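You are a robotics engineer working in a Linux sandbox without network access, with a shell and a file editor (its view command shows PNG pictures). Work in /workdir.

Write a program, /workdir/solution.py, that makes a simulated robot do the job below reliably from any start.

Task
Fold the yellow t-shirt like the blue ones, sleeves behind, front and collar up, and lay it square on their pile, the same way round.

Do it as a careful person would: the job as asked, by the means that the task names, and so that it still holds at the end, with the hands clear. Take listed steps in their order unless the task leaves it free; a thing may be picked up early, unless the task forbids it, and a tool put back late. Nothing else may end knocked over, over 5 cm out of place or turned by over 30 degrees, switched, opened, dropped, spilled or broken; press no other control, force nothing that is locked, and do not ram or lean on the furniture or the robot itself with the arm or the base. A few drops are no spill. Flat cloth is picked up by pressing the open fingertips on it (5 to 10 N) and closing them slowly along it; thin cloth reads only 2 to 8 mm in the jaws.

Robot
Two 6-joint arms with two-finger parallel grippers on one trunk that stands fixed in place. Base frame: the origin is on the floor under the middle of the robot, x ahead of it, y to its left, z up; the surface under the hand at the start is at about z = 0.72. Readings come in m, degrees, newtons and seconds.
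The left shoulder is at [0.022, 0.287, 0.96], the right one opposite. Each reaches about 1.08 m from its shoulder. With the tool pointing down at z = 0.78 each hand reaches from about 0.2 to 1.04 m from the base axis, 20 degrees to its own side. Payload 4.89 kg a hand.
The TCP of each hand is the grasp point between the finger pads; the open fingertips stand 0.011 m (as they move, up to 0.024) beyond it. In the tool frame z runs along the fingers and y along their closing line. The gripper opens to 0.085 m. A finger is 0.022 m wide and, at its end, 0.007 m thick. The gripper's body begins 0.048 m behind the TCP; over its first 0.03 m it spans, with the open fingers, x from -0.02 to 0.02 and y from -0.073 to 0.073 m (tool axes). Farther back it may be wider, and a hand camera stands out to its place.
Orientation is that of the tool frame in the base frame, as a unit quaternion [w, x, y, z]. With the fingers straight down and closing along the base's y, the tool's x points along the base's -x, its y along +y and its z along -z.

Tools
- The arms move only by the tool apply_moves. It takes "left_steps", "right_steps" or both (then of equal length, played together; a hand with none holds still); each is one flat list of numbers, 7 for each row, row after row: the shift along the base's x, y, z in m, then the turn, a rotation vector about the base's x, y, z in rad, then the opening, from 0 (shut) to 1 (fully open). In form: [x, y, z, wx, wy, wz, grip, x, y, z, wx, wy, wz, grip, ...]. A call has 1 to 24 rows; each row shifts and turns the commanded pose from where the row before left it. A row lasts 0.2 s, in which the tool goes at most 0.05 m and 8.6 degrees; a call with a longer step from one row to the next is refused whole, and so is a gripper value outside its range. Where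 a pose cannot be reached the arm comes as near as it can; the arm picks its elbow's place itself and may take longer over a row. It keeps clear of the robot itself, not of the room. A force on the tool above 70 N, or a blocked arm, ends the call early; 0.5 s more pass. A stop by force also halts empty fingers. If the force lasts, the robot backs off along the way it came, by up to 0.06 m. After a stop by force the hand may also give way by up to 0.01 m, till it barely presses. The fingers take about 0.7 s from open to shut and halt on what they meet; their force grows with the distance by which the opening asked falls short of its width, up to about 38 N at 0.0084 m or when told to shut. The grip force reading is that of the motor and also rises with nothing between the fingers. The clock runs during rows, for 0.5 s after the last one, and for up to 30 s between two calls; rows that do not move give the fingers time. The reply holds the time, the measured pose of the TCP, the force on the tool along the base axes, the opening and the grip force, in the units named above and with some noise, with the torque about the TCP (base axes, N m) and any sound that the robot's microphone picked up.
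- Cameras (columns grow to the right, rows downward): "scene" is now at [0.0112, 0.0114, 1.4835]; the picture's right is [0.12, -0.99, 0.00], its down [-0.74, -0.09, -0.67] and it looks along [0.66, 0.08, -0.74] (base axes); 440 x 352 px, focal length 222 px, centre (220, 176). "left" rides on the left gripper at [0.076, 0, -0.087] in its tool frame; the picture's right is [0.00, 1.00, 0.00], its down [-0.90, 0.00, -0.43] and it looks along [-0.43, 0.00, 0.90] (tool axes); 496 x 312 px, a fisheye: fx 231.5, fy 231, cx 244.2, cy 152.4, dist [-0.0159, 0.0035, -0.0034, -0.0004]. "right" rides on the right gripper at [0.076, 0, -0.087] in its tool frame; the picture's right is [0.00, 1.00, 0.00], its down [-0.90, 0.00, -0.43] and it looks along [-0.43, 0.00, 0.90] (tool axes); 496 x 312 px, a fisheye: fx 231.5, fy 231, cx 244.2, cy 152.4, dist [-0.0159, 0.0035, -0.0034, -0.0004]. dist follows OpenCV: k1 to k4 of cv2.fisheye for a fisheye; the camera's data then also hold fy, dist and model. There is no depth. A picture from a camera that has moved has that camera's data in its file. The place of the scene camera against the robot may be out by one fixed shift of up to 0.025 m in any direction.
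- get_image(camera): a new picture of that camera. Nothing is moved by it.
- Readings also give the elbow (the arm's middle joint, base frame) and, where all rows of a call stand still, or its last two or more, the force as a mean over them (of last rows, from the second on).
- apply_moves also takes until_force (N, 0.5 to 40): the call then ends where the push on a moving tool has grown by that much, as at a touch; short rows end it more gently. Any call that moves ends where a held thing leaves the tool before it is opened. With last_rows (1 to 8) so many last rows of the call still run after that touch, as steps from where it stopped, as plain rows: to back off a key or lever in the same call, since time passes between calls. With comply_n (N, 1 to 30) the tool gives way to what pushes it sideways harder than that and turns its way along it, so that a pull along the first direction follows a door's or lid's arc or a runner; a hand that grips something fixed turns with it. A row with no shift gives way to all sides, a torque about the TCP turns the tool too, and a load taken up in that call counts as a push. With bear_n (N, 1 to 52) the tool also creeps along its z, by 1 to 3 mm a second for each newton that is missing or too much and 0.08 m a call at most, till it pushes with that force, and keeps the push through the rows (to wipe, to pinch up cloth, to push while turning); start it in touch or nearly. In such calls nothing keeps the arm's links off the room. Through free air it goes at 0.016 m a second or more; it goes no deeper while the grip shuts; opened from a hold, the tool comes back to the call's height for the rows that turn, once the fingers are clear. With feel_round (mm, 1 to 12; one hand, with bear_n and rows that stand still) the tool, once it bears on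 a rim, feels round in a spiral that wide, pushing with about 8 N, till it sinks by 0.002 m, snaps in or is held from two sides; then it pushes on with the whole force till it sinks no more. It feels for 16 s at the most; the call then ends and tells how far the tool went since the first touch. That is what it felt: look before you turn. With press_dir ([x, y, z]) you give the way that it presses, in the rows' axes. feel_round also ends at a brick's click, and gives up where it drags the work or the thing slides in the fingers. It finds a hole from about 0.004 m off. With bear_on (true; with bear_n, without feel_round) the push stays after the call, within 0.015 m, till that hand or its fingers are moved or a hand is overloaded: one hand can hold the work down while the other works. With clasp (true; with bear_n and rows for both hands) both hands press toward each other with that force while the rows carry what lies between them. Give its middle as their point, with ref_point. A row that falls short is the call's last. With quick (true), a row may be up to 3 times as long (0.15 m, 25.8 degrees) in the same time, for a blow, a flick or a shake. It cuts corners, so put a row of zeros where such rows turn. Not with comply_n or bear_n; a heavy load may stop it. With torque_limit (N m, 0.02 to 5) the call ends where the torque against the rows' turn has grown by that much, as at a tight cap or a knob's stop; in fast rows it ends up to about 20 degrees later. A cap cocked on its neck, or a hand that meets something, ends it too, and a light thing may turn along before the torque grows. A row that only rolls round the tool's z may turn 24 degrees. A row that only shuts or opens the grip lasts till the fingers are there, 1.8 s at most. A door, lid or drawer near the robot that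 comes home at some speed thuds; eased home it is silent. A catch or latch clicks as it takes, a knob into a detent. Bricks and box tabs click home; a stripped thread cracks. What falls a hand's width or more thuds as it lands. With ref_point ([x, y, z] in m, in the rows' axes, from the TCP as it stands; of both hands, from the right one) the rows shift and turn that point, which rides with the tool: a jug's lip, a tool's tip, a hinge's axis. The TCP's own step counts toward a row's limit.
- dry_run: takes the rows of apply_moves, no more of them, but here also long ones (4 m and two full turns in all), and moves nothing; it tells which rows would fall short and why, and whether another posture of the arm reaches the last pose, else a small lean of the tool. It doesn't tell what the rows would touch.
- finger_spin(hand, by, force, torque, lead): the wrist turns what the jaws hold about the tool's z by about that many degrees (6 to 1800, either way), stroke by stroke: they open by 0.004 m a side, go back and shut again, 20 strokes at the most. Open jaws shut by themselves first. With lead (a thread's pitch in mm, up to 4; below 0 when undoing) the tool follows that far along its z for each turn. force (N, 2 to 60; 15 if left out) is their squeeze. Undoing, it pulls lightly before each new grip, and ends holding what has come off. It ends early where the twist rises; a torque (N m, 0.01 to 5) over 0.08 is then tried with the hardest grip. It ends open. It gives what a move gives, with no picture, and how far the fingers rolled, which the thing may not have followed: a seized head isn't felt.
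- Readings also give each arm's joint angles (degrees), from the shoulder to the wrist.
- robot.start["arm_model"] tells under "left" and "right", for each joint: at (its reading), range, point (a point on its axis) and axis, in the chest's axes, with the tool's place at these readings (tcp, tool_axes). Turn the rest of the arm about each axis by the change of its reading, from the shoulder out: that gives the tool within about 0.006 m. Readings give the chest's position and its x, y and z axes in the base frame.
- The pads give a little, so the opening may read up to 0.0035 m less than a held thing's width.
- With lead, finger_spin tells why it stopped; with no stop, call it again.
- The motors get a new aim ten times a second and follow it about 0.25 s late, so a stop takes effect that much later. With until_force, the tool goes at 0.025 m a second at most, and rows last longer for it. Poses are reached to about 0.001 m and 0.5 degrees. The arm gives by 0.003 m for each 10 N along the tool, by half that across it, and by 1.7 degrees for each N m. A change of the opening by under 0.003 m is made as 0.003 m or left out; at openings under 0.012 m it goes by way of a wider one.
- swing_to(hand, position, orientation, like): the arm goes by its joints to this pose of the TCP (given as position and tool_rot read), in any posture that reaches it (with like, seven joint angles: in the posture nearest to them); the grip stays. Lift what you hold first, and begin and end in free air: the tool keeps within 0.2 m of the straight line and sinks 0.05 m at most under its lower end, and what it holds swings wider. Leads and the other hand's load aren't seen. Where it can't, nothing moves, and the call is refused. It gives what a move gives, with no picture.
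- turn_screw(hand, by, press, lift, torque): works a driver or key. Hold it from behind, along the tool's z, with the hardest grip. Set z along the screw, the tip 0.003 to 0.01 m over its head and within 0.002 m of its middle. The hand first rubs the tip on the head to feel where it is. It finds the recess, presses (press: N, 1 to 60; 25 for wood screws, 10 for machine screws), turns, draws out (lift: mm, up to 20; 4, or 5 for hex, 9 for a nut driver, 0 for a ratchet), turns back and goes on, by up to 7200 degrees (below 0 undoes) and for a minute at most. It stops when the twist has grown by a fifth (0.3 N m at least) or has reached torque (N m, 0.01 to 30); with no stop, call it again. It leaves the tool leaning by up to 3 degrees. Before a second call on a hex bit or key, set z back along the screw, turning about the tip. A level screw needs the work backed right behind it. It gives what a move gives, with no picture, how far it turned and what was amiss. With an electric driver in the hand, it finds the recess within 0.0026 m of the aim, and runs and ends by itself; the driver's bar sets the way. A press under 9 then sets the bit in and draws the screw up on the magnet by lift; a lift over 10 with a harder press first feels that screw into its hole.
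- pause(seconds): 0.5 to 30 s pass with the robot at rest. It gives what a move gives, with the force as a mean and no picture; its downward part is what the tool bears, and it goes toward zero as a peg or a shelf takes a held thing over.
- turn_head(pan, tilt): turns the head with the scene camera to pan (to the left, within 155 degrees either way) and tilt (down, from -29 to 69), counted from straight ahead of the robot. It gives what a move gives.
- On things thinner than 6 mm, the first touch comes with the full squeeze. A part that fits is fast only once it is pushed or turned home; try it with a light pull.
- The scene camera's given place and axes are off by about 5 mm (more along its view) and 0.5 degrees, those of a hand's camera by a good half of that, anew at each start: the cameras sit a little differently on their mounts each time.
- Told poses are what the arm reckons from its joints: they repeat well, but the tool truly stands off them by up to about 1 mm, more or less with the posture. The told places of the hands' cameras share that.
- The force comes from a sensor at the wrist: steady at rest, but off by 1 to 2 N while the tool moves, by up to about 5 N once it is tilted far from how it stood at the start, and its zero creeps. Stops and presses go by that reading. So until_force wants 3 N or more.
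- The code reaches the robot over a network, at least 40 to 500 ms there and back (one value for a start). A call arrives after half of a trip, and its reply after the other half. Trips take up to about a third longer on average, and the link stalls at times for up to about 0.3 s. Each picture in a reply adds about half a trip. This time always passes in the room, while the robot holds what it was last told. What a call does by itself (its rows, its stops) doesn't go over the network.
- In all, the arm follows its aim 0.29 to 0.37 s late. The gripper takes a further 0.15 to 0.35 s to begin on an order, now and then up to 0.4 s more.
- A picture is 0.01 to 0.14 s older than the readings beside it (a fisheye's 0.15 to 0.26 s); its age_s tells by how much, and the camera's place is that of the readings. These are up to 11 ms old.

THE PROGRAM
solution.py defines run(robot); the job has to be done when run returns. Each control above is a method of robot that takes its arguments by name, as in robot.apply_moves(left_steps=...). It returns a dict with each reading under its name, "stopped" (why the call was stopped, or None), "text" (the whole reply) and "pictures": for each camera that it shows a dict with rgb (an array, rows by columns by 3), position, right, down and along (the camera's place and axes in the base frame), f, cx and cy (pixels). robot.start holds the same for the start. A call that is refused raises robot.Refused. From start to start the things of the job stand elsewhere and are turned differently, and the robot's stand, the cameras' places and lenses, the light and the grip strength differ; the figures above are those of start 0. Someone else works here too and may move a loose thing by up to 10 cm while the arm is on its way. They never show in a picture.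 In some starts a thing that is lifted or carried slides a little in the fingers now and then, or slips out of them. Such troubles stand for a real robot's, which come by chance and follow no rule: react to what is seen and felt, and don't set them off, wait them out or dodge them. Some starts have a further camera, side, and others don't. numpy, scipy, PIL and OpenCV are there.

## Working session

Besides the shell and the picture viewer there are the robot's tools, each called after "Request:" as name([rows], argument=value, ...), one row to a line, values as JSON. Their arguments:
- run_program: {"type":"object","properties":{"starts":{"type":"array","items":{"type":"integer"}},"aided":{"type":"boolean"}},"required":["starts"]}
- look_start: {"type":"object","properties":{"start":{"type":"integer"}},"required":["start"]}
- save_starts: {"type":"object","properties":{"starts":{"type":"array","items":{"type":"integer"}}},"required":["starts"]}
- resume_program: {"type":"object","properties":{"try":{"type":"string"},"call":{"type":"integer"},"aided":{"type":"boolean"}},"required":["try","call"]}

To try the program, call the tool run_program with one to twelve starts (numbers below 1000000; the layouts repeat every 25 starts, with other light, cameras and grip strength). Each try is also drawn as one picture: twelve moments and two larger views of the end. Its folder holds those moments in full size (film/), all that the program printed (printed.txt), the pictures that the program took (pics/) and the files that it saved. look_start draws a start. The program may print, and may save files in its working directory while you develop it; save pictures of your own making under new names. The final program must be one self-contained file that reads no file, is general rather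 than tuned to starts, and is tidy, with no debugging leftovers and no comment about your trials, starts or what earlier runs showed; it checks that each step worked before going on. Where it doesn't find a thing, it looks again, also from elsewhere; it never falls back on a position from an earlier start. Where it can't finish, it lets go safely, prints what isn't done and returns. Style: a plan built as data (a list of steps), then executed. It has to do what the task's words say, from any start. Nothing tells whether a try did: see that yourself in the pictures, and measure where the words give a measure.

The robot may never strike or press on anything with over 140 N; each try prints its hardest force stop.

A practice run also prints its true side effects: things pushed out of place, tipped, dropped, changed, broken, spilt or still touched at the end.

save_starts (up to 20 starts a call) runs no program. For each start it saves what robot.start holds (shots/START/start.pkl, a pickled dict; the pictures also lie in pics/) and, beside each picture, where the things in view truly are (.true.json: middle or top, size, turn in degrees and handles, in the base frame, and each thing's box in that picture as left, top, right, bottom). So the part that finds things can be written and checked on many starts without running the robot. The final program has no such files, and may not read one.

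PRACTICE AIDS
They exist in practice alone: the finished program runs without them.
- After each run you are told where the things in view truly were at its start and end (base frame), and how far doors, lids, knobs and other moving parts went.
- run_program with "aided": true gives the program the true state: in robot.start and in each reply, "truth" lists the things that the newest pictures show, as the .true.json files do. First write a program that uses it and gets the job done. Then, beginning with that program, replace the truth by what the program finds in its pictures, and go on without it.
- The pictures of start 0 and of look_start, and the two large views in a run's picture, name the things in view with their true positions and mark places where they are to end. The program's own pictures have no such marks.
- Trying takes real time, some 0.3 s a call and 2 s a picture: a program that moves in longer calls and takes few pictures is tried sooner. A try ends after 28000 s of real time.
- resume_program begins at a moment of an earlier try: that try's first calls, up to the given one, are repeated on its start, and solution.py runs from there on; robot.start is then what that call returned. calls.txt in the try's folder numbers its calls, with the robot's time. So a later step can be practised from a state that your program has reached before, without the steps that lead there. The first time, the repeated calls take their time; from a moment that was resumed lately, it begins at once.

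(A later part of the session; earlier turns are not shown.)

```bash
cd /workdir && cat src/d_skills.py src/z_run.py src/c_sheet.py
```

```text
# ---------------------------------------------------------------- handling cloth

WIPE, SHAKE = 0.035, 0.1


@dataclass
class Grip:
    """A pinch at an edge: one finger stands `bite` inside it, the other comes in from `outside` of it.

    The fingers lean inward by `rake`; the cloth is up to `top` high; the hand is going to turn by `turn`."""
    edge: np.ndarray
    inward: np.ndarray
    bite: float = 0.03
    rake: float = 0.07
    top: float = 0.015
    outside: float = 0.012
    turn: float = 0.0
    force: float = 4.5

    @property
    def spot(self):
        return self.edge + self.bite * self.inward


def pinch_effort(hand, edge, inward):
    """Far out the fingers must lean, which is bad where they then point out of the cloth."""
    return effort(hand, edge) + 5 * over(lean_needed(hand, edge), 0) * over(-dot(outward(hand, edge), inward), 0)


def room_at(xy, table, pile):
    """The distance to the table's edge or the pile."""
    return np.minimum(table.margin(xy), pile.distance(xy) - 0.025)


def pair_up(grips):
    """Give one of two grips to each hand."""
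    options = [dict(zip(HANDS, order)) for order in (grips, grips[::-1])]
    return min(options, key=lambda option: pair_effort({hand: grip.edge for hand, grip in option.items()}))


def touching(xy, height, yaw, tilt, opening):
    """The pose whose lowest fingertip edge is at this height, with the fingertips round `xy`."""
    along, aside = abs(tilt @ left_of(heading(yaw))), abs(tilt @ heading(yaw))
    lift = opening / 2 * np.sin(along) + 0.011 * np.sin(aside)
    return Pose(at(xy, height + lift) + tips_short(opening) * finger_axis(tilt), yaw, tilt, opening)


class Pinch:
    """The poses by which a hand takes a grip, closing as nearly across the edge as its reach allows."""

    def __init__(self, hand, grip, splay):
        turn, extra, aside = (values.ravel() for values in np.meshgrid(
            np.radians(np.arange(-90, 91, 10)), np.arange(0, 0.45, 0.05), np.linspace(-0.72, 0.72, 49)))
        closing = heading(bearing(grip.inward) + turn)
        tilts = (grip.rake * np.cos(turn) + extra)[:, None] * closing + aside[:, None] * left_of(closing)
        short = sum(strain(hand, at(xy, 0.01), tilts) for xy in (grip.edge, grip.spot))
        crowding = over(norm(splay), tilts @ unit(splay))
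        best = (turn ** 2 + 3 * extra ** 2 + aside ** 2 + 1000 * short + 30 * crowding).argmin()
        if short[best] > 0.005:
            raise Setback(f"the cloth is out of the {hand} hand's reach")
        squareness = np.cos(turn[best])
        self.tilt, self.width = tilts[best], max(grip.bite + grip.outside * squareness, 0.024)
        self.yaw = easy_yaw(hand, grip.edge, closing[best], grip.turn)
        depth = (grip.bite - grip.outside) / 2 * squareness ** 2 + 0.55 * grip.bite * (1 - squareness ** 2)
        self.start = grip.edge + depth * grip.inward
        self.travel = self.width / 2 * squareness * closing[best]

    def pose(self, height, share_open=1.0):
        return touching(self.start + (1 - share_open) * self.travel, height, self.yaw, self.tilt, share_open * self.width)


@dataclass
class Throw:
    """Where a held edge is folded to, how high it lies there and how far it is wiped flat."""
    target: np.ndarray
    height: float
    wipe: float = WIPE


@dataclass
class Lay:
    """Cloth that hangs `hang` long is let down while the hands go `run` along `way`, their middle ending at `end`.

    `offsets` puts each holding hand to the left of that way."""
    end: np.ndarray
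    way: np.ndarray
    run: float
    hang: float
    offsets: dict
    splay: float = 0.0
    cost: float = 0.0

    def spots(self, before_end=0.0):
        return {hand: self.end - before_end * self.way + offset * left_of(self.way) for hand, offset in self.offsets.items()}


class Cell:
    """The robot at its table: looking, pinching, folding over, laying down and sliding."""

    def __init__(self, robot):
        self.robot, self.arms = robot, Arms(robot)
        self.table = self.pile = self.sheet = None
        self.pending = []

    # ---- moving about and looking

    def travel(self, goals, after=()):
        """Go through the air; hands that have just let go draw back first."""
        before, self.pending = self.pending, []
        try:
            self.arms.travel(goals, before, after)
        except Setback:
            if self.arms.reading["stopped"]:
                raise
            self.arms.part()
            self.arms.travel(goals, after=after)

    def shoot(self, *cameras):
        return [View(self.robot.get_image(camera=camera)["pictures"][camera], camera, self.arms.reading)
                for camera in cameras]

    @staticmethod
    def viewpoint(hand, target, height, aside):
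        """A pose with the target in the free part of the hand's picture, `aside` to the hand's own side of it."""
        way = outward(hand, target)
        for lean in np.radians([-8, -3, -14, 2, -20, 7, 12, 17, 22, 27, 32, 38, 45]):
            pose = Pose(np.zeros(3), float(bearing(way)), lean * way, FULL_OPEN)
            eye = target - height * np.tan(lean + 0.26) * way + SIDE[hand] * aside * left_of(way)
            pose.position = at(eye, height) - pose.rotation().apply([0.076, 0, -0.087 - SHUT_TIPS])
            if radius(hand, pose.position) > 0.33 and strain(hand, pose.position, pose.tilt) == 0:
                return pose
        return None

    def look(self, target, hands, height, aside=0.0):
        """Views of a place on the table from these hands; an empty hand that does not look gives way."""
        idle = {hand: resting_pose(hand, target) for hand in HANDS if self.is_free(hand)}
        for aside in np.arange(aside + 0.1 * (len(hands) - 1), 0.45, 0.03):
            looking = {hand: pose for hand in hands if (pose := self.viewpoint(hand, target, height, aside))}
            if gap_along({hand: [pose] for hand, pose in {**self.arms.pose, **idle, **looking}.items()}) > 0.04:
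                break
        self.travel({**idle, **looking}, after=[{hand: {} for hand in idle}] * 2)
        return self.shoot(*looking)

    def is_free(self, hand):
        return self.arms.pose[hand].opening > 0 or any(hand in point for point in self.pending)

    def see(self, target, hands=HANDS, height=0.48, level=0.004):
        """Map the shirt, which is expected at the target, looking again at what is hidden of it."""
        views = self.look(target, hands, height)
        self.sheet = Sheet(views, target, self.table, level)
        for _ in range(2):
            if len(self.sheet.hidden) < 8 or not all(map(self.is_free, HANDS)):
                break
            spot = self.sheet.hidden[norm(self.sheet.hidden - self.sheet.centre).argmax()]
            views += self.look(spot, [self.best_hand(spot)], height)
            self.sheet = Sheet(views, self.sheet.centre, self.table, level)
        return self.sheet

    def room(self, xy):
        return room_at(xy, self.table, self.pile)

    @staticmethod
    def best_hand(*spots):
        return min(HANDS, key=lambda hand: sum(effort(hand, xy) + 0.5 * abs(radius(hand, xy) - 0.62) for xy in spots))

    # ---- pinching and letting go

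    def unhindered(self, grip):
        """The grip, moved inward till its fingers can catch neither on the table's edge nor on the pile's."""
        edges = grip.edge + np.arange(0, 0.08, 0.002)[:, None] * grip.inward
        outer, inner = edges - grip.outside * grip.inward, edges + grip.bite * grip.inward
        beside = np.minimum(self.pile.distance(outer), self.pile.distance(inner)) - 0.03
        margins = np.minimum(self.table.margin(outer), np.maximum(beside, -self.pile.distance(inner)))
        return replace(grip, edge=edges[np.minimum(margins, 0.006).argmax()])

    def plan_pinches(self, grips, least_splay):
        """The pinches for these grips, and the poses of a hand that is holding on, with the arms clear of each other."""
        holding = {hand: self.arms.pose[hand] for hand in HANDS if hand not in grips and not self.is_free(hand)}
        spots = {hand: grips[hand].edge if hand in grips else self.arms.pose[hand].position[:2] for hand in HANDS}
        for splays in (pair for pair in SPLAY_PAIRS if min(pair.values()) >= least_splay):
            pinches = {hand: Pinch(hand, grip, splays[hand] * splay_way(hand, spots)) for hand, grip in grips.items()}
            others = {hand: splayed(hand, pose, splays[hand], spots) for hand, pose in holding.items()}
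            track = {**{hand: [pose] * 2 for hand, pose in others.items()},
                     **{hand: [pinch.pose(0.03), pinch.pose(0.0, 0.0)] for hand, pinch in pinches.items()}}
            if len(track) == 1 or gap_along(track).min() > ARM_GAP - 0.004:
                return pinches, others
        raise Setback("the arms are in each other's way")

    def can_pinch(self, grips):
        with suppress(Setback):
            return bool(self.plan_pinches(grips, 0.0))
        return False

    def pinch(self, grips, least_splay=0.0):
        """Press the open fingertips on the cloth and close them along it; a hand that misses tries once more."""
        for _ in range(2):
            grips = {hand: self.unhindered(grip) for hand, grip in grips.items()}
            self.squeeze(grips, *self.plan_pinches(grips, least_splay))
            grips = {hand: replace(grip, bite=grip.bite + 0.018, outside=0.015, force=6.0)
                     for hand, grip in grips.items() if not self.arms.holds(hand)}
            if not grips:
                return
            self.let_go(grips)
        raise Setback("the fingers caught no cloth")

    def squeeze(self, grips, pinches, others):
        arms = self.arms
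        if any(norm(pose.tilt - arms.pose[hand].tilt) > 0.05 for hand, pose in others.items()):
            arms.move({hand: vars(pose) for hand, pose in others.items()})
        tops = {hand: grip.top + self.pile.height * (self.pile.distance(grip.spot) < 0.03) for hand, grip in grips.items()}
        goals = {OTHER[hand]: resting_pose(OTHER[hand], grip.edge) for hand, grip in grips.items()
                 if self.is_free(OTHER[hand])}
        goals.update({hand: pinch.pose(tops[hand] + 0.06) for hand, pinch in pinches.items()})
        self.travel(goals, after=[{}, {**{hand: vars(pinch.pose(tops[hand])) for hand, pinch in pinches.items()}, "step": 0.032}])
        levels = {}
        for hand, pinch in pinches.items():
            arms.move({hand: vars(pinch.pose(-0.005))}, step=0.02, until_force=grips[hand].force)
            levels[hand] = arms.position(hand)[2] - pinch.pose(0.0).position[2] - 0.00045 * grips[hand].force
        arms.move(*({hand: vars(pinch.pose(levels[hand], share)) for hand, pinch in pinches.items()}
                    for share in (0.8, 0.6, 0.4, 0.3, 0.0)))
        if any(arms.reading[hand + "_opening"] > 0.016 for hand in pinches):
            arms.reading = self.robot.pause(seconds=0.5)

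    def let_go(self, hands, wipes=None):
        """Open these hands and draw them up, first wiping the held edge flat by `wipes`; done with the next travel."""
        def drawn(share, lift):
            return {hand: dict(position=self.arms.pose[hand].position + [*(share * wipes[hand] if wipes else (0, 0)), lift])
                    for hand in hands}
        self.pending = [{hand: dict(opening=0.03) for hand in hands}] * 2 + [
            {**drawn(1.0, 0.004), "step": 0.036}, {**drawn(1.3, 0.075), "step": 0.04}]

    def check_hold(self, hands):
        if not all(map(self.arms.holds, hands)):
            raise Setback("the cloth slipped out of the fingers")

    def release_all(self):
        """Lower whatever is held to the table, let go of it and lift the hands."""
        arms = self.arms
        if not self.pending:
            high = {hand: dict(position=at(arms.pose[hand].position[:2], 0.08)) for hand in HANDS
                    if arms.holds(hand) and arms.pose[hand].position[2] > TABLE_Z + 0.09}
            if high:
                with suppress(Setback):
                    arms.move(high)
            self.let_go([hand for hand in HANDS if arms.pose[hand].opening == 0 or arms.pose[hand].position[2] < TABLE_Z + 0.15])
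        before, self.pending = self.pending, []
        if before[0]:
            try:
                arms.move(*before)
            except Setback:
                arms.part()

    # ---- folding over

    def fold_over(self, throws, arch):
        """Carry the held edge over on arcs, set it down from above and leave it there."""
        begin = dict(self.arms.pose)
        runs = {hand: throw.target - begin[hand].position[:2] for hand, throw in throws.items()}

        def on_arc(hand, share):
            pose, way, throw = begin[hand], unit(runs[hand]), throws[hand]
            xy = pose.position[:2] + (0.25 * (1 - np.cos(np.pi * share)) + 0.5 * share) * runs[hand]
            height = arch * norm(runs[hand]) * np.sin(np.pi * share) + (throw.height + 0.02) * share + 0.005
            return replace(pose, position=at(xy, height), tilt=pose.tilt - share * (pose.tilt @ way + 0.38) * way)

        count = max(5, int(max(map(norm, runs.values())) / 0.03))
        track = {hand: [on_arc(hand, (i + 1) / count) for i in range(count)] for hand in throws}
        track = kept_apart(track) if len(throws) == 2 else track
        self.arms.move(*({hand: vars(track[hand][i]) for hand in throws} for i in range(count)),
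                       {**{hand: dict(position=at(throw.target, throw.height)) for hand, throw in throws.items()}, "step": 0.013})
        self.check_hold(throws)
        self.let_go(throws, {hand: throw.wipe * unit(runs[hand]) for hand, throw in throws.items()})

    # ---- laying down what hangs from the hands

    def plan_lay(self, offsets, hang, breadth, wish, near):
        """The best lay for cloth that spreads `breadth` to each side; `wish` adds its own cost for ends and ways."""
        spots = Grid(np.array([0.6, 0.0]), 0.9, 0.025).xy
        usable = self.table.margin(spots) > 0.03
        for hand, offset in offsets.items():
            usable &= radius(hand, spots) < 1.04 + abs(offset)
        ways = heading(np.radians(np.arange(0, 360, 6)))
        ends, ways = np.repeat(spots[usable], len(ways), 0), np.tile(ways, (usable.sum(), 1))

        def hands_cost(lay, back, height):
            spots = lay.spots(back)
            cost = pair_effort(spots, height) if len(spots) == 2 else sum(effort(*item, height) for item in spots.items())
            return cost + 1000 * sum(over(height + SHAKE, self.table.headroom(xy)) for xy in spots.values())

        cost = hands_cost(Lay(ends, ways, hang, hang, offsets), 0.0, 0.0)
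        half = max(map(abs, offsets.values())) + 0.02
        for along in np.linspace(0, 1, 4):
            width = half + min(1.0, 1.5 * along) * (breadth - half)
            cloth = np.array([ends - along * hang * ways + side * width * left_of(ways) for side in np.linspace(-1, 1, 5)])
            room = self.room(cloth).min(0)
            cost += 18 * over(0.02, room) + 0.75 * over(0.07, room) + 40 * over(0.0, self.pile.distance(cloth).min(0))
< truncated lines 297-323 >
...egins."""
        begin = {hand: self.arms.pose[hand] for hand in lay.offsets}
        spots, goals = {hand: pose.position[:2] for hand, pose in begin.items()}, lay.spots(lay.run)
        middle, goal = (np.mean(list(points.values()), 0) for points in (spots, goals))
        turn, top = self.turn_for(lay, spots), lay.hang + 0.04
        splay = max(lay.splay, min(splay_needed(spots, 0.03), 0.36)) if len(spots) == 2 else 0.0

        def holding(centre, height, share):
            point = {}
            for hand, pose in begin.items():
                arm = spots[hand] - middle
                out = heading(bearing(arm) + share * turn)
                span = (1 - share) * norm(arm) + share * abs(lay.offsets[hand])
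                point[hand] = dict(position=at(centre + span * out, height), yaw=pose.yaw + share * turn,
                                   tilt=-(splay + share * (lay.splay - splay)) * out)
            return point

        def cramped(hand, xy):
            return effort(hand, xy, top) > 0.7 or self.table.headroom(xy) < top

        rise = middle + 0.7 * (self.sheet.centre - middle)
        while norm(rise - goal) > 0.02 and any(cramped(hand, rise + spots[hand] - middle) for hand in spots):
            rise = rise + 0.1 * (goal - rise)
        aside = {hand: vars(max((resting_pose(hand, xy) for xy in (rise, goal, lay.end)), key=lambda pose: SIDE[hand] * pose.yaw))
                 for hand in HANDS if hand not in begin}
        self.arms.move({**holding(rise, 0.85 * top, 0.0), **aside},
                       *(holding(rise + share * (goal - rise), top, share) for share in (0.25, 0.5, 0.75, 1.0)))

    def pull_taut(self, lay):
        """Draw the hands apart till the cloth between them pulls."""
        arms = self.arms
        away = {hand: np.sign(offset) * np.append(left_of(lay.way), 0) for hand, offset in lay.offsets.items()}
        arms.move({hand: dict(position=arms.position(hand) + 0.05 * away[hand]) for hand in HANDS}, step=0.005, until_force=3.5)
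        half = norm(arms.position("left") - arms.position("right")) / 2 - 0.005
        return replace(lay, offsets={hand: np.sign(offset) * half for hand, offset in lay.offsets.items()})

    def shake(self):
        tops = {hand: self.arms.pose[hand].position for hand in HANDS}
        self.arms.move(*({hand: dict(position=top + [0, 0, lift]) for hand, top in tops.items()}
                         for lift in (SHAKE, 0, SHAKE, 0, 0)), step=0.13)

    def lay_down(self, lay, low=0.012):
        """Let the cloth down from its lower end on, with the fingers trailing."""
        def holding(back, height, trail):
            return {hand: dict(position=at(xy, height),
                               tilt=-trail * lay.way - lay.splay * np.sign(lay.offsets[hand]) * left_of(lay.way))
                    for hand, xy in lay.spots(back).items()}
        self.arms.move(holding(lay.run, min(lay.run, lay.hang), 0.0),
                       holding(over(lay.run, lay.hang) + 0.03, low + 0.025, 0.3),
                       {**holding(0.0, low, 0.35), "step": 0.025}, step=0.02 + 0.055 * lay.hang)

    # ---- sliding folded shirts

    def slide(self, hand, spot, stops):
        """Press lightly on the shirt at a spot and take that spot through the stops, each a (place, turn)."""
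        arms, width, (end, turn) = self.arms, 0.075, stops[-1]
        yaw = easy_yaw(hand, end, left_of(outward(hand, end)), -turn) - turn

        def resting(xy, height, turn):
            facing = heading(yaw + turn)
            cosine = facing @ outward(hand, xy)
            lean = over(lean_needed(hand, xy, 0.01) * 1.1, 0) * np.sign(cosine) / max(abs(cosine), 0.8)
            return touching(xy, height, yaw + turn, lean * facing, width)

        self.travel({hand: resting(spot, 0.09, 0.0), OTHER[hand]: resting_pose(OTHER[hand], spot)},
                    after=[{}, {hand: vars(resting(spot, 0.026, 0.0)), "step": 0.033}])
        if not arms.move({hand: vars(resting(spot, -0.005, 0.0))}, step=0.02, until_force=4.5):
            raise Setback("the fingers did not find the folded shirt")
        level = arms.position(hand)[2] - resting(spot, 0.0, 0.0).position[2]
        waypoints = []
        for (a, first), (b, last) in zip([(spot, 0.0), *stops], stops):
            count = int(max(norm(b - a) / 0.028, abs(last - first) / 0.12)) + 1
            waypoints += [{hand: vars(resting(a + share * (b - a), level, first + share * (last - first)))}
                          for share in np.arange(1, count + 1) / count]
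        arms.move(*waypoints)
        self.pending = [{hand: dict(position=arms.pose[hand].position + [0, 0, 0.075])}]



    def push_pile(self, shift):
        """Push the pile so far to its left, by its lowest shirt, which carries the others along."""
        pile, way = self.pile, np.sign(shift) * left_of(self.pile.ahead)
        begin = pile.origin - (pile.width / 2 + 0.009) * way
        hand = self.best_hand(begin, begin + abs(shift) * way)
        yaw = easy_yaw(hand, begin, pile.ahead)

        def pushing(along, height):
            xy = begin + along * way
            return touching(xy, height, yaw, within_reach(hand, Pose(at(xy, 0.0), yaw, 0.25 * way, 0.0)).tilt, 0.055)

        self.travel({hand: pushing(-0.03, 0.11), OTHER[hand]: resting_pose(OTHER[hand], begin)},
                    after=[{}, {hand: vars(pushing(-0.03, 0.006)), "step": 0.03}])
        self.arms.move(*({hand: vars(pushing(along, 0.006))} for along in np.linspace(0, abs(shift), 8)), step=0.02)
        self.pending = [{hand: vars(pushing(abs(shift) - 0.025, height))} for height in (0.008, 0.13)]
        self.pile = replace(pile, origin=pile.place(shift, 0))
MOST_SETBACKS = 14


def run(robot):
    job, names = Job(robot), [step.name for step in PLAN]
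    index, setbacks, recovered = 0, 0, True
    while index < len(PLAN) and setbacks <= MOST_SETBACKS and (recovered or job.has_time()):
        step = PLAN[index]
        try:
            if not recovered:
                job.recover()
                recovered = True
            step.action(job, *step.arguments)
            index += 1
        except Setback as setback:
            print(f"Could not {step.name}: {setback}.")
            index, setbacks, recovered = names.index(step.again_from), setbacks + 1, False
    if index < len(PLAN):
        job.release_all()
        print("Not done: " + "; ".join(names[index:]) + ".")
    else:
        print("The yellow shirt lies folded on the pile.")
# ---------------------------------------------------------------- the shirt as seen from above

class Sheet:
    """A map of the yellow shirt, put together from several views."""

    def __init__(self, views, centre, table, height=0.004):
        self.grid = grid = Grid(np.asarray(centre, float), 0.44, 0.002)
        margin = table.margin(grid.xy)
        self.rgb, self.lines, total = 0, 0, np.zeros(margin.shape)
        for view in views:
            rgb, valid = view.flattened(grid, height)
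            yellow = yellowness(rgb)
            bare = valid & (margin > 0.02) & (yellow < 0.3)
            if bare.sum() > 500:
                fade = np.minimum(cv2.distanceTransform(valid.astype(np.uint8), cv2.DIST_L2, 3) / 8, 1)
                weight = fade ** 4 * (view.sharpness(grid.xy) / 400) ** 10
                rgb *= 150 / np.median(rgb[bare][::7], 0)
                self.rgb += weight[..., None] * rgb
                self.lines += weight * dark_lines(rgb, ndimage.binary_erosion(valid & (yellowness(rgb) > 0.4)))
                total += weight
        if not total.any():
            raise Setback("the table is not in sight")
        self.rgb, self.lines = self.rgb / (total[..., None] + 1e-30), self.lines / (total + 1e-30)
        yellow = (blurred(yellowness(self.rgb), 0.8) > 0.42) & (margin > -0.04)
        self.mask = ndimage.binary_fill_holes(largest_blob(opened(yellow, 3)))
        self.points = grid.xy[self.mask]
        self.area = len(self.points) * grid.cell ** 2
        if self.area < 0.004:
            raise Setback("the yellow shirt is not in sight")
        self.centre = self.points.mean(0)
        contour = max(cv2.findContours(self.mask.astype(np.uint8), cv2.RETR_EXTERNAL, cv2.CHAIN_APPROX_NONE)[0], key=len)
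        self.outline = grid.place(contour[:, 0].astype(float))
        unknown = ndimage.binary_dilation(total == 0, iterations=3, border_value=1)
        self.hidden = self.outline[grid.sample(unknown, self.outline) > 0]

    def inward(self, tip):
        """The direction from a point of the outline into the cloth."""
        return unit(self.points[norm(self.points - tip) < 0.04].mean(0) - tip)

    def extent(self, start, way, breadth=0.006):
        """How far the shirt reaches from a point along a direction."""
        offsets = self.points - start
        return np.max((offsets @ way)[np.abs(offsets @ left_of(way)) < breadth], initial=0.0)

    def creases(self, xy):
        """The share of these points that lie on a crease."""
        return (self.grid.sample(np.abs(self.lines), xy) > 0.014).mean()


# ---------------------------------------------------------------- recognising parts of the shirt

LENGTH, HALF_WIDTH, SHOULDER = 0.43, 0.159, (0.125, 0.041)
SLEEVE = np.array([(0.137, 0.045), (0.248, 0.108), (0.203, 0.188), (0.162, 0.176)])
CUFF, SIDE_END = (0.236, 0.13), (HALF_WIDTH, 0.395)
FRONT_NECK = np.array([(0, 0.074), (0.02, 0.07), (0.037, 0.058), (0.05, 0.038), (0.057, 0.016)])
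WAIST = 0.31
NECK, HEM = np.array([0.0, 0.03]), np.array([0.0, LENGTH])


class Stroke:
    """A line of the shirt's pattern: a "seam", an "edge" with the cloth on its right, or a "rim", which is either."""

    def __init__(self, kind, weight, corners, side=1):
        corners = (np.array(corners) * [side, 1])[::side]
        run = np.concatenate([[0], np.cumsum(norm(np.diff(corners, axis=0)))])
        stations = np.linspace(0, run[-1], min(int(run[-1] / 0.009), 16) + 2)
        points = np.stack([np.interp(stations, run, values) for values in corners.T], -1)
        self.kind, self.weight = kind, weight
        self.points, self.normals = (points[1:] + points[:-1]) / 2, unit(np.diff(points, axis=0)) @ [[0, -1], [1, 0]]


def both_sides(name, kind, weight, corners):
    return {(name, side): Stroke(kind, weight, corners, side) for side in (1, -1)}


def across(kind, weight, corners):
    return Stroke(kind, weight, [*((-x, y) for x, y in corners[:0:-1]), *corners])


COLLAR = {"collar": across("rim", 0.15, [(0, 0.012), (0.025, 0.009), (0.046, 0.001)]),
          "back neck": across("seam", 0.2, [(0, 0.025), (0.025, 0.021), (0.042, 0.013)]),
          "front neck": across("seam", 0.2, FRONT_NECK)}
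YOKE = {**COLLAR,
        **both_sides("shoulder", "rim", 0.175, [(0.056, 0.006), (0.137, 0.045)]),
        **both_sides("armhole", "seam", 0.15, [(0.134, 0.052), (0.128, 0.08), (0.130, 0.11), (0.14, 0.145)])}
NECKLINE = {**COLLAR, **both_sides("shoulder", "rim", 0.125, [(0.054, 0.004), (0.08, 0.017)])}
FOLDED_NECKLINE = {**NECKLINE, **{("front neck", depth): across("seam", 0.05, FRONT_NECK * [1, depth]) for depth in (0.76, 0.88)}}
TAIL = {"hem": across("edge", 0.25, [(0, LENGTH), (-0.15, LENGTH)]),
        "stitch": across("seam", 0.3, [(0, LENGTH - 0.015), (0.15, LENGTH - 0.015)]),
        **both_sides("flank", "edge", 0.225, [(HALF_WIDTH, LENGTH - 0.15), (HALF_WIDTH, LENGTH - 0.01)])}


@dataclass
class Match(Frame):
    """Where a pattern fits, how well, and how well each of its strokes does."""
    score: float
    strokes: dict


class Tracer:
    """Finds patterns among the edges and seams of a sheet."""
    TURNS, PAD = 24, 112

    def __init__(self, sheet):
        rows, columns = np.nonzero(sheet.mask)
        window = np.s_[max(rows.min() - 8, 0):rows.max() + 8, max(columns.min() - 8, 0):columns.max() + 8]
        self.grid, self.corner = sheet.grid, np.array([window[1].start, window[0].start]) - self.PAD
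        soft, lines = blurred(sheet.mask[window], 2.0), sheet.lines[window].astype(np.complex64)
        slope = (cv2.Sobel(soft, cv2.CV_32F, 0, 1) + 1j * cv2.Sobel(soft, cv2.CV_32F, 1, 0)) / 1.55
        strength = np.abs(lines) + 1e-9
        edges, seams = [], []
        for turn in np.exp(-2j * np.pi * np.arange(self.TURNS) / self.TURNS).astype(np.complex64):
            edges.append(np.abs(slope) * over((slope * turn).real / (np.abs(slope) + 1e-9), 0) ** 8)
            along = (lines * turn * turn).real / strength
            seams.append(1.6 * blurred(np.minimum(strength / 0.011, 1) * along * along * along, 1.2))
        self.maps = {kind: np.pad(np.minimum(layers, 1), ((0, 0), (self.PAD,) * 2, (self.PAD,) * 2))
                     for kind, layers in (("edge", edges), ("seam", seams), ("rim", np.maximum(edges, seams)))}

    def layout(self, stroke, pivot, angle):
        """The layer of the maps and the offset in cells for each point of a stroke, turned about a pivot."""
        frame = Frame(np.zeros(2), heading(angle))
        layers = np.round(bearing(frame.place(*stroke.normals.T)) / (2 * np.pi) * self.TURNS).astype(int) % self.TURNS
        return layers, frame.place(*(stroke.points - pivot).T) @ self.grid.axes.T / self.grid.cell

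    def find(self, pattern, pivot, ahead=None, slack=0.35):
        """The best fit of a pattern, whose strokes may each give a little; with `ahead`, only of about that bearing."""
        angles = np.radians(np.arange(0, 360, 5)) if ahead is None else bearing(ahead) + np.arange(-slack, slack, 0.06)
        coarse = {kind: np.ascontiguousarray(maps[:, ::2, ::2]) for kind, maps in self.maps.items()}
        pad = self.PAD // 2
        height, width = np.array(coarse["edge"].shape[1:]) - 2 * pad
        fits = []
        for angle in angles:
            scores = {}
            for name, stroke in pattern.items():
                layers, offsets = self.layout(stroke, pivot, angle)
                total = np.zeros((height, width), np.float32)
                for layer, (u, v) in zip(layers, np.round(offsets / 2).astype(int) + pad):
                    total += coarse[stroke.kind][layer, v:v + height, u:u + width]
                scores[name] = total / len(layers)
            rigid = sum(stroke.weight * scores[name] for name, stroke in pattern.items())
            scores = {name: cv2.dilate(score, None) for name, score in scores.items()}
            supple = sum(stroke.weight * scores[name] for name, stroke in pattern.items())
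            v, u = np.unravel_index((supple + 0.5 * rigid).argmax(), rigid.shape)
            fits.append((supple[v, u] + 0.5 * rigid[v, u], supple[v, u], angle, np.array([u, v]),
                         {name: score[v, u] for name, score in scores.items()}))
        _, score, angle, cell, strokes = max(fits, key=lambda fit: fit[0])
        spot = Frame(self.grid.place(2.0 * (cell + pad) + self.corner), heading(angle))
        return Match(spot.place(*-pivot), spot.ahead, score, strokes)
```

```bash
cd /workdir && cat dev/hooks.py dev/ed.py dev/sheets.py; cat /tmp/lone.txt; ls runs | tail -15
```

```text
# ======== development hooks
import pickle, time, traceback, builtins
np.set_printoptions(precision=3, suppress=True, linewidth=200)
def log(*a):
    with open('log.txt','a') as f: builtins.print(*a,file=f)
def print(*a): log('PRINT',*a); builtins.print(*a)
class Spy:
    def __init__(s,robot):
        s._r=robot; s.start=robot.start; s.Refused=robot.Refused; s.truth={}; s.n=0; s.t=robot.start.get('t',0); s.keep(robot.start); s.t0=time.time()
    def keep(s,rep):
        for t in rep.get('truth') or []:
            s.truth[t['name'] if 'size' not in t else 'pile%.2f'%t['centre'][2]]=t
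    def __getattr__(s,name):
        f=getattr(s._r,name)
        def call(**kw):
            if s.t-s.start.get('t',0)>globals().get('LIMIT',1e9): raise TimeoutError
            try: rep=f(**kw)
            except s.Refused as e: log('REFUSED',str(e)[:300]); raise
            s.n+=1; s.keep(rep); s.t=rep.get('t',s.t)
            who='/'.join(x.name for x in traceback.extract_stack()[-9:-1] if x.name not in('play','move','run','call','<module>','press','wrapped'))[-44:]
            if name=='get_image': log(' ',s.n,'pic',kw['camera'])
            else: log(' ',s.n,f"{s.t:.1f}",who,*[f"{h[0]}{np.array(rep[h+'_position'])} F{np.array(rep[h+'_force'])} o{rep[h+'_opening']*1000:.1f}" for h in HANDS if h+'_steps' in kw],(rep.get('stopped') or '')[:90],*[l[:170] for l in rep['text'].split('\n') if l and not l.startswith(('t:','left_','right_','chest','head','stopped')) and 'joints allow' not in l])
            return rep
        return call
    def shirt(s): return s.truth.get('yellow t-shirt')
SAVED=[0]; SPY=[None]
def save(cell,tag,views,**extra):
    SAVED[0]+=1; r=cell.robot
    log('SAVE',SAVED[0],tag,'call',r.n,{k:(np.round(v,3).tolist()) for k,v in (r.shirt() or {}).items() if k in('own_corners','lies_open','neck','top_z')})
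    pickle.dump(dict(tag=tag,views=[(v.picture,v.camera,np.packbits(v.clear)) for v in views],truth=dict(r.truth),table=cell.table and vars(cell.table),pile=cell.pile and vars(cell.pile),reading={k:v for k,v in cell.arms.reading.items() if k not in('pictures','text')},n=r.n,state=dict(shirt=cell.shirt and {k:np.asarray(x).tolist() for k,x in vars(cell.shirt).items()},packet=cell.packet and {k:np.asarray(x).tolist() for k,x in vars(cell.packet).items()},hand=cell.hand,aim=cell.aim and vars(cell.aim)),**extra),open(f'v{SAVED[0]:02d}_{tag}.pkl','wb'))
def show(v):
    if isinstance(v,np.ndarray): return np.array2string(v) if v.size<9 else '..'
    if isinstance(v,(float,np.floating)): return f'{v:.3f}'
    if isinstance(v,Match): return f'M({show(v.origin)},{np.degrees(bearing(v.ahead)):.0f},s{v.score:.2f} '+' '.join(f'{(k if isinstance(k,str) else k[0])[:5]}{x:.2f}' for k,x in v.strokes.items())+')'
    if isinstance(v,Box): return f'B({show(v.origin)},{np.degrees(bearing(v.ahead)):.1f},{v.width:.3f}x{v.length:.3f},h{v.height:.3f})'
    if isinstance(v,Frame): return f'F({show(v.origin)},{np.degrees(bearing(v.ahead)):.1f})'
    if isinstance(v,(Lay,Grip,Table,Throw)): return type(v).__name__+'('+' '.join(f'{k}={show(x)}' for k,x in vars(v).items())+')'
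    if isinstance(v,dict): return '{'+' '.join(f'{k}:{show(x)}' for k,x in v.items())+'}'
    if isinstance(v,(list,tuple)): return '['+' '.join(map(show,v))+']'
    return str(v) if isinstance(v,(str,int,bool,np.bool_,type(None))) else '_'
def watch(owner,name,args=True,result=True):
    f=owner[name] if isinstance(owner,dict) else getattr(owner,name)
    def wrapped(*a,**k):
        if args: log(f'> [{SPY[0].n} {SPY[0].t:.0f}s]',name,*[x for x in map(show,a) if x!='_'],show(k) if k else '')
        out=f(*a,**k)
        if result: log('<',name,show(out))
        return out
    if isinstance(owner,dict): owner[name]=wrapped
    else: setattr(owner,name,wrapped)
    return wrapped
_sheet=Sheet.__init__
def _init(self,views,centre,table,height=0.004):
    self.views,self.level=list(views),height; _sheet(self,views,centre,table,height)
Sheet.__init__=_init
_see=Cell.see
def wrapped(self,*a,**k):
    out=_see(self,*a,**k); st=[x.name for x in traceback.extract_stack()[:-1] if x.name not in('wrapped','see_packet','see_in_place','lay_out')]
    save(self,st[-1],out.views,centre=out.grid.centre,level=out.level); log('  area %.3f hidden %d'%(out.area,len(out.hidden))); return out
Cell.see=wrapped
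_packet=Job.see_packet
def wrapped(self,*a,**k): _packet(self,*a,**k); log('  PACKET',show(self.packet))
Job.see_packet=wrapped
_mp=measure_pile
def measure_pile(view,centre,height,table):
    out=_mp(view,centre,height,table); log('PILE',show(out),[(k,np.round(t['centre'],3).tolist(),round(t['yaw']+90,1)) for k,t in SPY[0].truth.items() if k.startswith('pile')]); return out
_ph=pile_height
def pile_height(views,centre):
    SAVED[0]+=0; pickle.dump(dict(views=[(v.picture,v.camera,np.packbits(v.clear)) for v in views],truth=dict(SPY[0].truth),table=None,centre=centre),open(f'pile{SPY[0].n}.pkl','wb')); return _ph(views,centre)
def _setback(self,*a):
    Exception.__init__(self,*a); log('SETBACK',a,[f'{x.name}:{x.lineno}' for x in traceback.extract_stack()[-6:-1]])
Setback.__init__=_setback
for _n in WATCHED if 'WATCHED' in globals() else 'lay_by_end lay_by_far_tips trail pinch draw_off_pile fold_over slide hoist'.split(): watch(Job,_n,result=False)
_cs=Aim.correct
def wrapped(*a): _cs(*a); log('AIM',a[0])
Aim.correct=wrapped
_tw=Job.tow
def wrapped(self,hand,aim,*a): log('TOW',aim); _tw(self,hand,aim,*a)
Job.tow=wrapped
watch(globals(),'plan_room',args=False); watch(Job,'push_pile',result=False)
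watch(globals(),'plan_retreat',args=False)
for _n in ['pull_taut']: watch(Job,_n,args=False)
for _n in 'flat_shirt shoulders_free faults find_table plan_approach'.split(): watch(globals(),_n,args=False)
watch(Tracer,'find',args=False)
for _s in PLAN: _s.action_name=_s.action.__name__; _s.action=watch({_s.action.__name__:_s.action},_s.action.__name__,result=False)
_run=run
def run(robot):
    SPY[0]=spy=Spy(robot)
    try: (globals().get('experiment') or _run)(spy)
    except TimeoutError: print('time limit')
    except Exception: log(traceback.format_exc()); builtins.print(traceback.format_exc()[-900:])
    log('END',spy.n,spy.t); builtins.print('t',round(spy.t),'calls',spy.n)
A,B,C,D,E,F,Z=['/workdir/src/'+n for n in ('a_core.py','b_room.py','c_sheet.py','d_skills.py','e_plans.py','f_job.py','z_run.py')]
def sub(f,a,b,n=1):
    s=open(f).read(); assert s.count(a)>=1,(f,a); open(f,'w').write(s.replace(a,b) if n==0 else s.replace(a,b,n))
def between(f,a,b,new):
    s=open(f).read(); i=s.index(a); j=s.index(b,i+1); open(f,'w').write(s[:i]+new+s[j:])
exec(open('/workdir/dev/lib.py').read())
cols,w=int(sys.argv[1]),int(sys.argv[2]); ims=[]; H=int(os.environ.get('H',150))
def face(t):
    c=np.array(t['own_corners'])[:,:2]; return 'up' if sum(c[i-1,0]*c[i,1]-c[i,0]*c[i-1,1] for i in range(4))>0 else 'dn'
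for f in sys.argv[3:]:
    d=load(f)
    try: sh=Sheet(d['views'],d['centre'],d['table'],d.get('level',0.004))
    except Exception as e: print(f,e); continue
    m=(sh.points.min(0)+sh.points.max(0))/2
    c=sh.grid.pixel(m).astype(int).clip(H,sh.grid.size-H)-H; im=cv2.resize(bgr(sh.rgb[c[1]:c[1]+2*H,c[0]:c[0]+2*H]),(w,w),interpolation=cv2.INTER_CUBIC)
    t=d['shirt']
    if t and not os.environ.get('BARE'):
        for k,p in zip('12abN',t['own_corners']+[t['neck']]):
            q=((sh.grid.pixel(np.array(p[:2]))-c+.5)*w/2/H).astype(int); cv2.circle(im,tuple(q),2,(255,0,0),-1); cv2.putText(im,k,tuple(q+3),0,0.35,(255,0,0),1)
    cv2.putText(im,short(f).replace('lay_by_','')[1:]+' %s'%(t and face(t) or ''),(2,11),0,0.4,(0,0,255),1); ims.append(im)
mont(ims,'/workdir/pics/a.png',cols,w,w)
runs/027_start2/v07_recover.pkl runs/027_start2/v08_fold_side.pkl runs/027_start2/v09_fold_side.pkl runs/027_start2/v10_fold_side.pkl runs/027_start2/v11_fold_hem.pkl runs/027_start2/v12_turn_over.pkl
runs/028_start10/v04_lay_by_end.pkl runs/028_start10/v05_fold_side.pkl runs/028_start10/v06_fold_side.pkl runs/028_start10/v07_fold_side.pkl runs/028_start10/v08_fold_hem.pkl runs/028_start10/v09_turn_over.pkl
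runs/028_start7/v05_lay_by_end.pkl runs/028_start7/v06_fold_side.pkl runs/028_start7/v07_fold_side.pkl runs/028_start7/v08_fold_side.pkl runs/028_start7/v09_fold_hem.pkl runs/028_start7/v10_turn_over.pkl
runs/028_start9/v06_lay_by_end.pkl runs/028_start9/v07_fold_side.pkl runs/028_start9/v08_fold_side.pkl runs/028_start9/v09_fold_side.pkl runs/028_start9/v10_fold_hem.pkl runs/028_start9/v11_turn_over.pkl
runs/031_start10/v04_lay_by_end.pkl runs/031_start10/v05_fold_side.pkl runs/031_start10/v06_fold_side.pkl runs/031_start10/v07_fold_side.pkl runs/031_start10/v08_fold_hem.pkl runs/031_start10/v09_carry.pkl
runs/031_start11/v04_lay_by_end.pkl runs/031_start11/v05_fold_side.pkl runs/031_start11/v06_fold_side.pkl runs/031_start11/v07_fold_side.pkl runs/031_start11/v08_fold_hem.pkl runs/031_start11/v09_carry.pkl
runs/031_start16/v07_lay_by_end.pkl runs/031_start16/v08_fold_side.pkl runs/031_start16/v09_fold_side.pkl runs/031_start16/v10_fold_side.pkl runs/031_start16/v11_fold_hem.pkl runs/031_start16/v12_carry.pkl
runs/031_start7/v06_lay_by_end.pkl runs/031_start7/v07_fold_side.pkl runs/031_start7/v08_fold_side.pkl runs/031_start7/v09_fold_side.pkl runs/031_start7/v10_fold_hem.pkl runs/031_start7/v11_carry.pkl
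runs/038_start32/v08_lay_by_end.pkl runs/038_start32/v09_fold_side.pkl runs/038_start32/v10_fold_side.pkl runs/038_start32/v11_fold_side.pkl runs/038_start32/v12_fold_hem.pkl runs/038_start32/v13_turn_over.pkl
runs/038_start34/v07_lay_by_end.pkl runs/038_start34/v08_fold_side.pkl runs/038_start34/v09_fold_side.pkl runs/038_start34/v10_fold_side.pkl runs/038_start34/v11_fold_hem.pkl runs/038_start34/v12_turn_over.pkl
runs/038_start35/v05_lay_by_end.pkl runs/038_start35/v06_fold_side.pkl runs/038_start35/v07_fold_side.pkl runs/038_start35/v08_fold_side.pkl runs/038_start35/v09_fold_hem.pkl runs/038_start35/v10_turn_over.pkl
runs/038_start36/v04_lay_by_end.pkl runs/038_start36/v05_fold_side.pkl runs/038_start36/v06_fold_side.pkl runs/038_start36/v07_fold_side.pkl runs/038_start36/v08_fold_hem.pkl runs/038_start36/v09_turn_over.pkl
runs/041_start37/v05_lay_by_end.pkl runs/041_start37/v06_fold_side.pkl runs/041_start37/v07_fold_side.pkl runs/041_start37/v08_fold_side.pkl runs/041_start37/v09_recover.pkl runs/041_start37/v10_lay_by_far_tips.pkl
runs/041_start41/v06_lay_by_end.pkl runs/041_start41/v07_fold_side.pkl runs/041_start41/v08_fold_side.pkl runs/041_start41/v09_fold_side.pkl runs/041_start41/v10_fold_hem.pkl runs/041_start41/v11_turn_over.pkl
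runs/041_start45/v04_lay_by_end.pkl runs/041_start45/v05_fold_side.pkl runs/041_start45/v06_fold_side.pkl runs/041_start45/v07_fold_side.pkl runs/041_start45/v08_fold_hem.pkl runs/041_start45/v09_turn_over.pkl
runs/041_start49/v04_lay_by_end.pkl runs/041_start49/v05_fold_side.pkl runs/041_start49/v06_fold_side.pkl runs/041_start49/v07_fold_side.pkl runs/041_start49/v08_fold_hem.pkl runs/041_start49/v09_turn_over.pkl
runs/041_start59/v04_lay_by_end.pkl runs/041_start59/v05_fold_side.pkl runs/041_start59/v06_fold_side.pkl runs/041_start59/v07_fold_side.pkl runs/041_start59/v08_fold_hem.pkl runs/041_start59/v09_turn_over.pkl
runs/041_start61/v04_lay_by_end.pkl runs/041_start61/v05_fold_side.pkl runs/041_start61/v06_fold_side.pkl runs/041_start61/v07_fold_side.pkl runs/041_start61/v08_fold_hem.pkl runs/041_start61/v09_turn_over.pkl038_start42
039_start12
040_start12
041_start37
041_start38
041_start41
041_start44
041_start45
041_start46
041_start47
041_start49
041_start50
041_start53
041_start59
041_start61
```

```bash
cd /workdir && sed -n 290,328p src/d_skills.py; H=140 python3 dev/sheets.py 6 250 $(sed -n '13,18p' /tmp/lone.txt)
```

```text
        cost = hands_cost(Lay(ends, ways, hang, hang, offsets), 0.0, 0.0)
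        half = max(map(abs, offsets.values())) + 0.02
        for along in np.linspace(0, 1, 4):
            width = half + min(1.0, 1.5 * along) * (breadth - half)
            cloth = np.array([ends - along * hang * ways + side * width * left_of(ways) for side in np.linspace(-1, 1, 5)])
            room = self.room(cloth).min(0)
            cost += 18 * over(0.02, room) + 0.75 * over(0.07, room) + 40 * over(0.0, self.pile.distance(cloth).min(0))
        keep = cost < cost.min() + 2.5
        ends, ways = ends[keep], ways[keep]
        cost = cost[keep] + wish(ends, ways) + 0.3 * norm(ends - hang / 2 * ways - near)
        runs = hang * np.array([1.12, 1.0, 0.88])
        costs = np.array([cost + 8 * (runs[0] - run) + 0.3 * hands_cost(Lay(ends, ways, run, hang, offsets), run, hang + 0.04)
                          for run in runs])
        for index in np.argsort(costs, None)[:300]:
            i, j = np.unravel_index(index, costs.shape)
            lay = Lay(ends[j], ways[j], runs[i], hang, offsets, cost=costs[i, j])
            if len(offsets) == 2:
                lay.splay = max(splay_needed(lay.spots(back), height)
                                for back, height in ((-0.05, 0.05), (0.0, 0.02), (lay.run, hang + 0.04)))
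            if lay.splay < 1:
                return lay
        raise Setback("there is no room to lay the shirt down")

    def turn_for(self, lay, spots):
        """How far hands that hold at these spots turn on their way to a lay."""
        if len(spots) == 2:
            before, after = (wrap(bearing(pair["left"] - pair["right"]) - np.pi / 2) for pair in (spots, lay.spots()))
            return after - before
        hand, = spots
        liked = mid_yaw(hand, lay.spots(lay.run / 2)[hand])
        return liked + wrap(bearing(lay.way) + np.pi / 2 - liked, np.pi) - self.arms.pose[hand].yaw

    def hoist(self, lay):
        """Lift the held cloth clear of the table and carry it to where the lay begins."""
        begin = {hand: self.arms.pose[hand] for hand in lay.offsets}
        spots, goals = {hand: pose.position[:2] for hand, pose in begin.items()}, lay.spots(lay.run)
        middle, goal = (np.mean(list(points.values()), 0) for points in (spots, goals))
        turn, top = self.turn_for(lay, spots), lay.hang + 0.04
        splay = max(lay.splay, min(splay_needed(spots, 0.03), 0.36)) if len(spots) == 2 else 0.0
```

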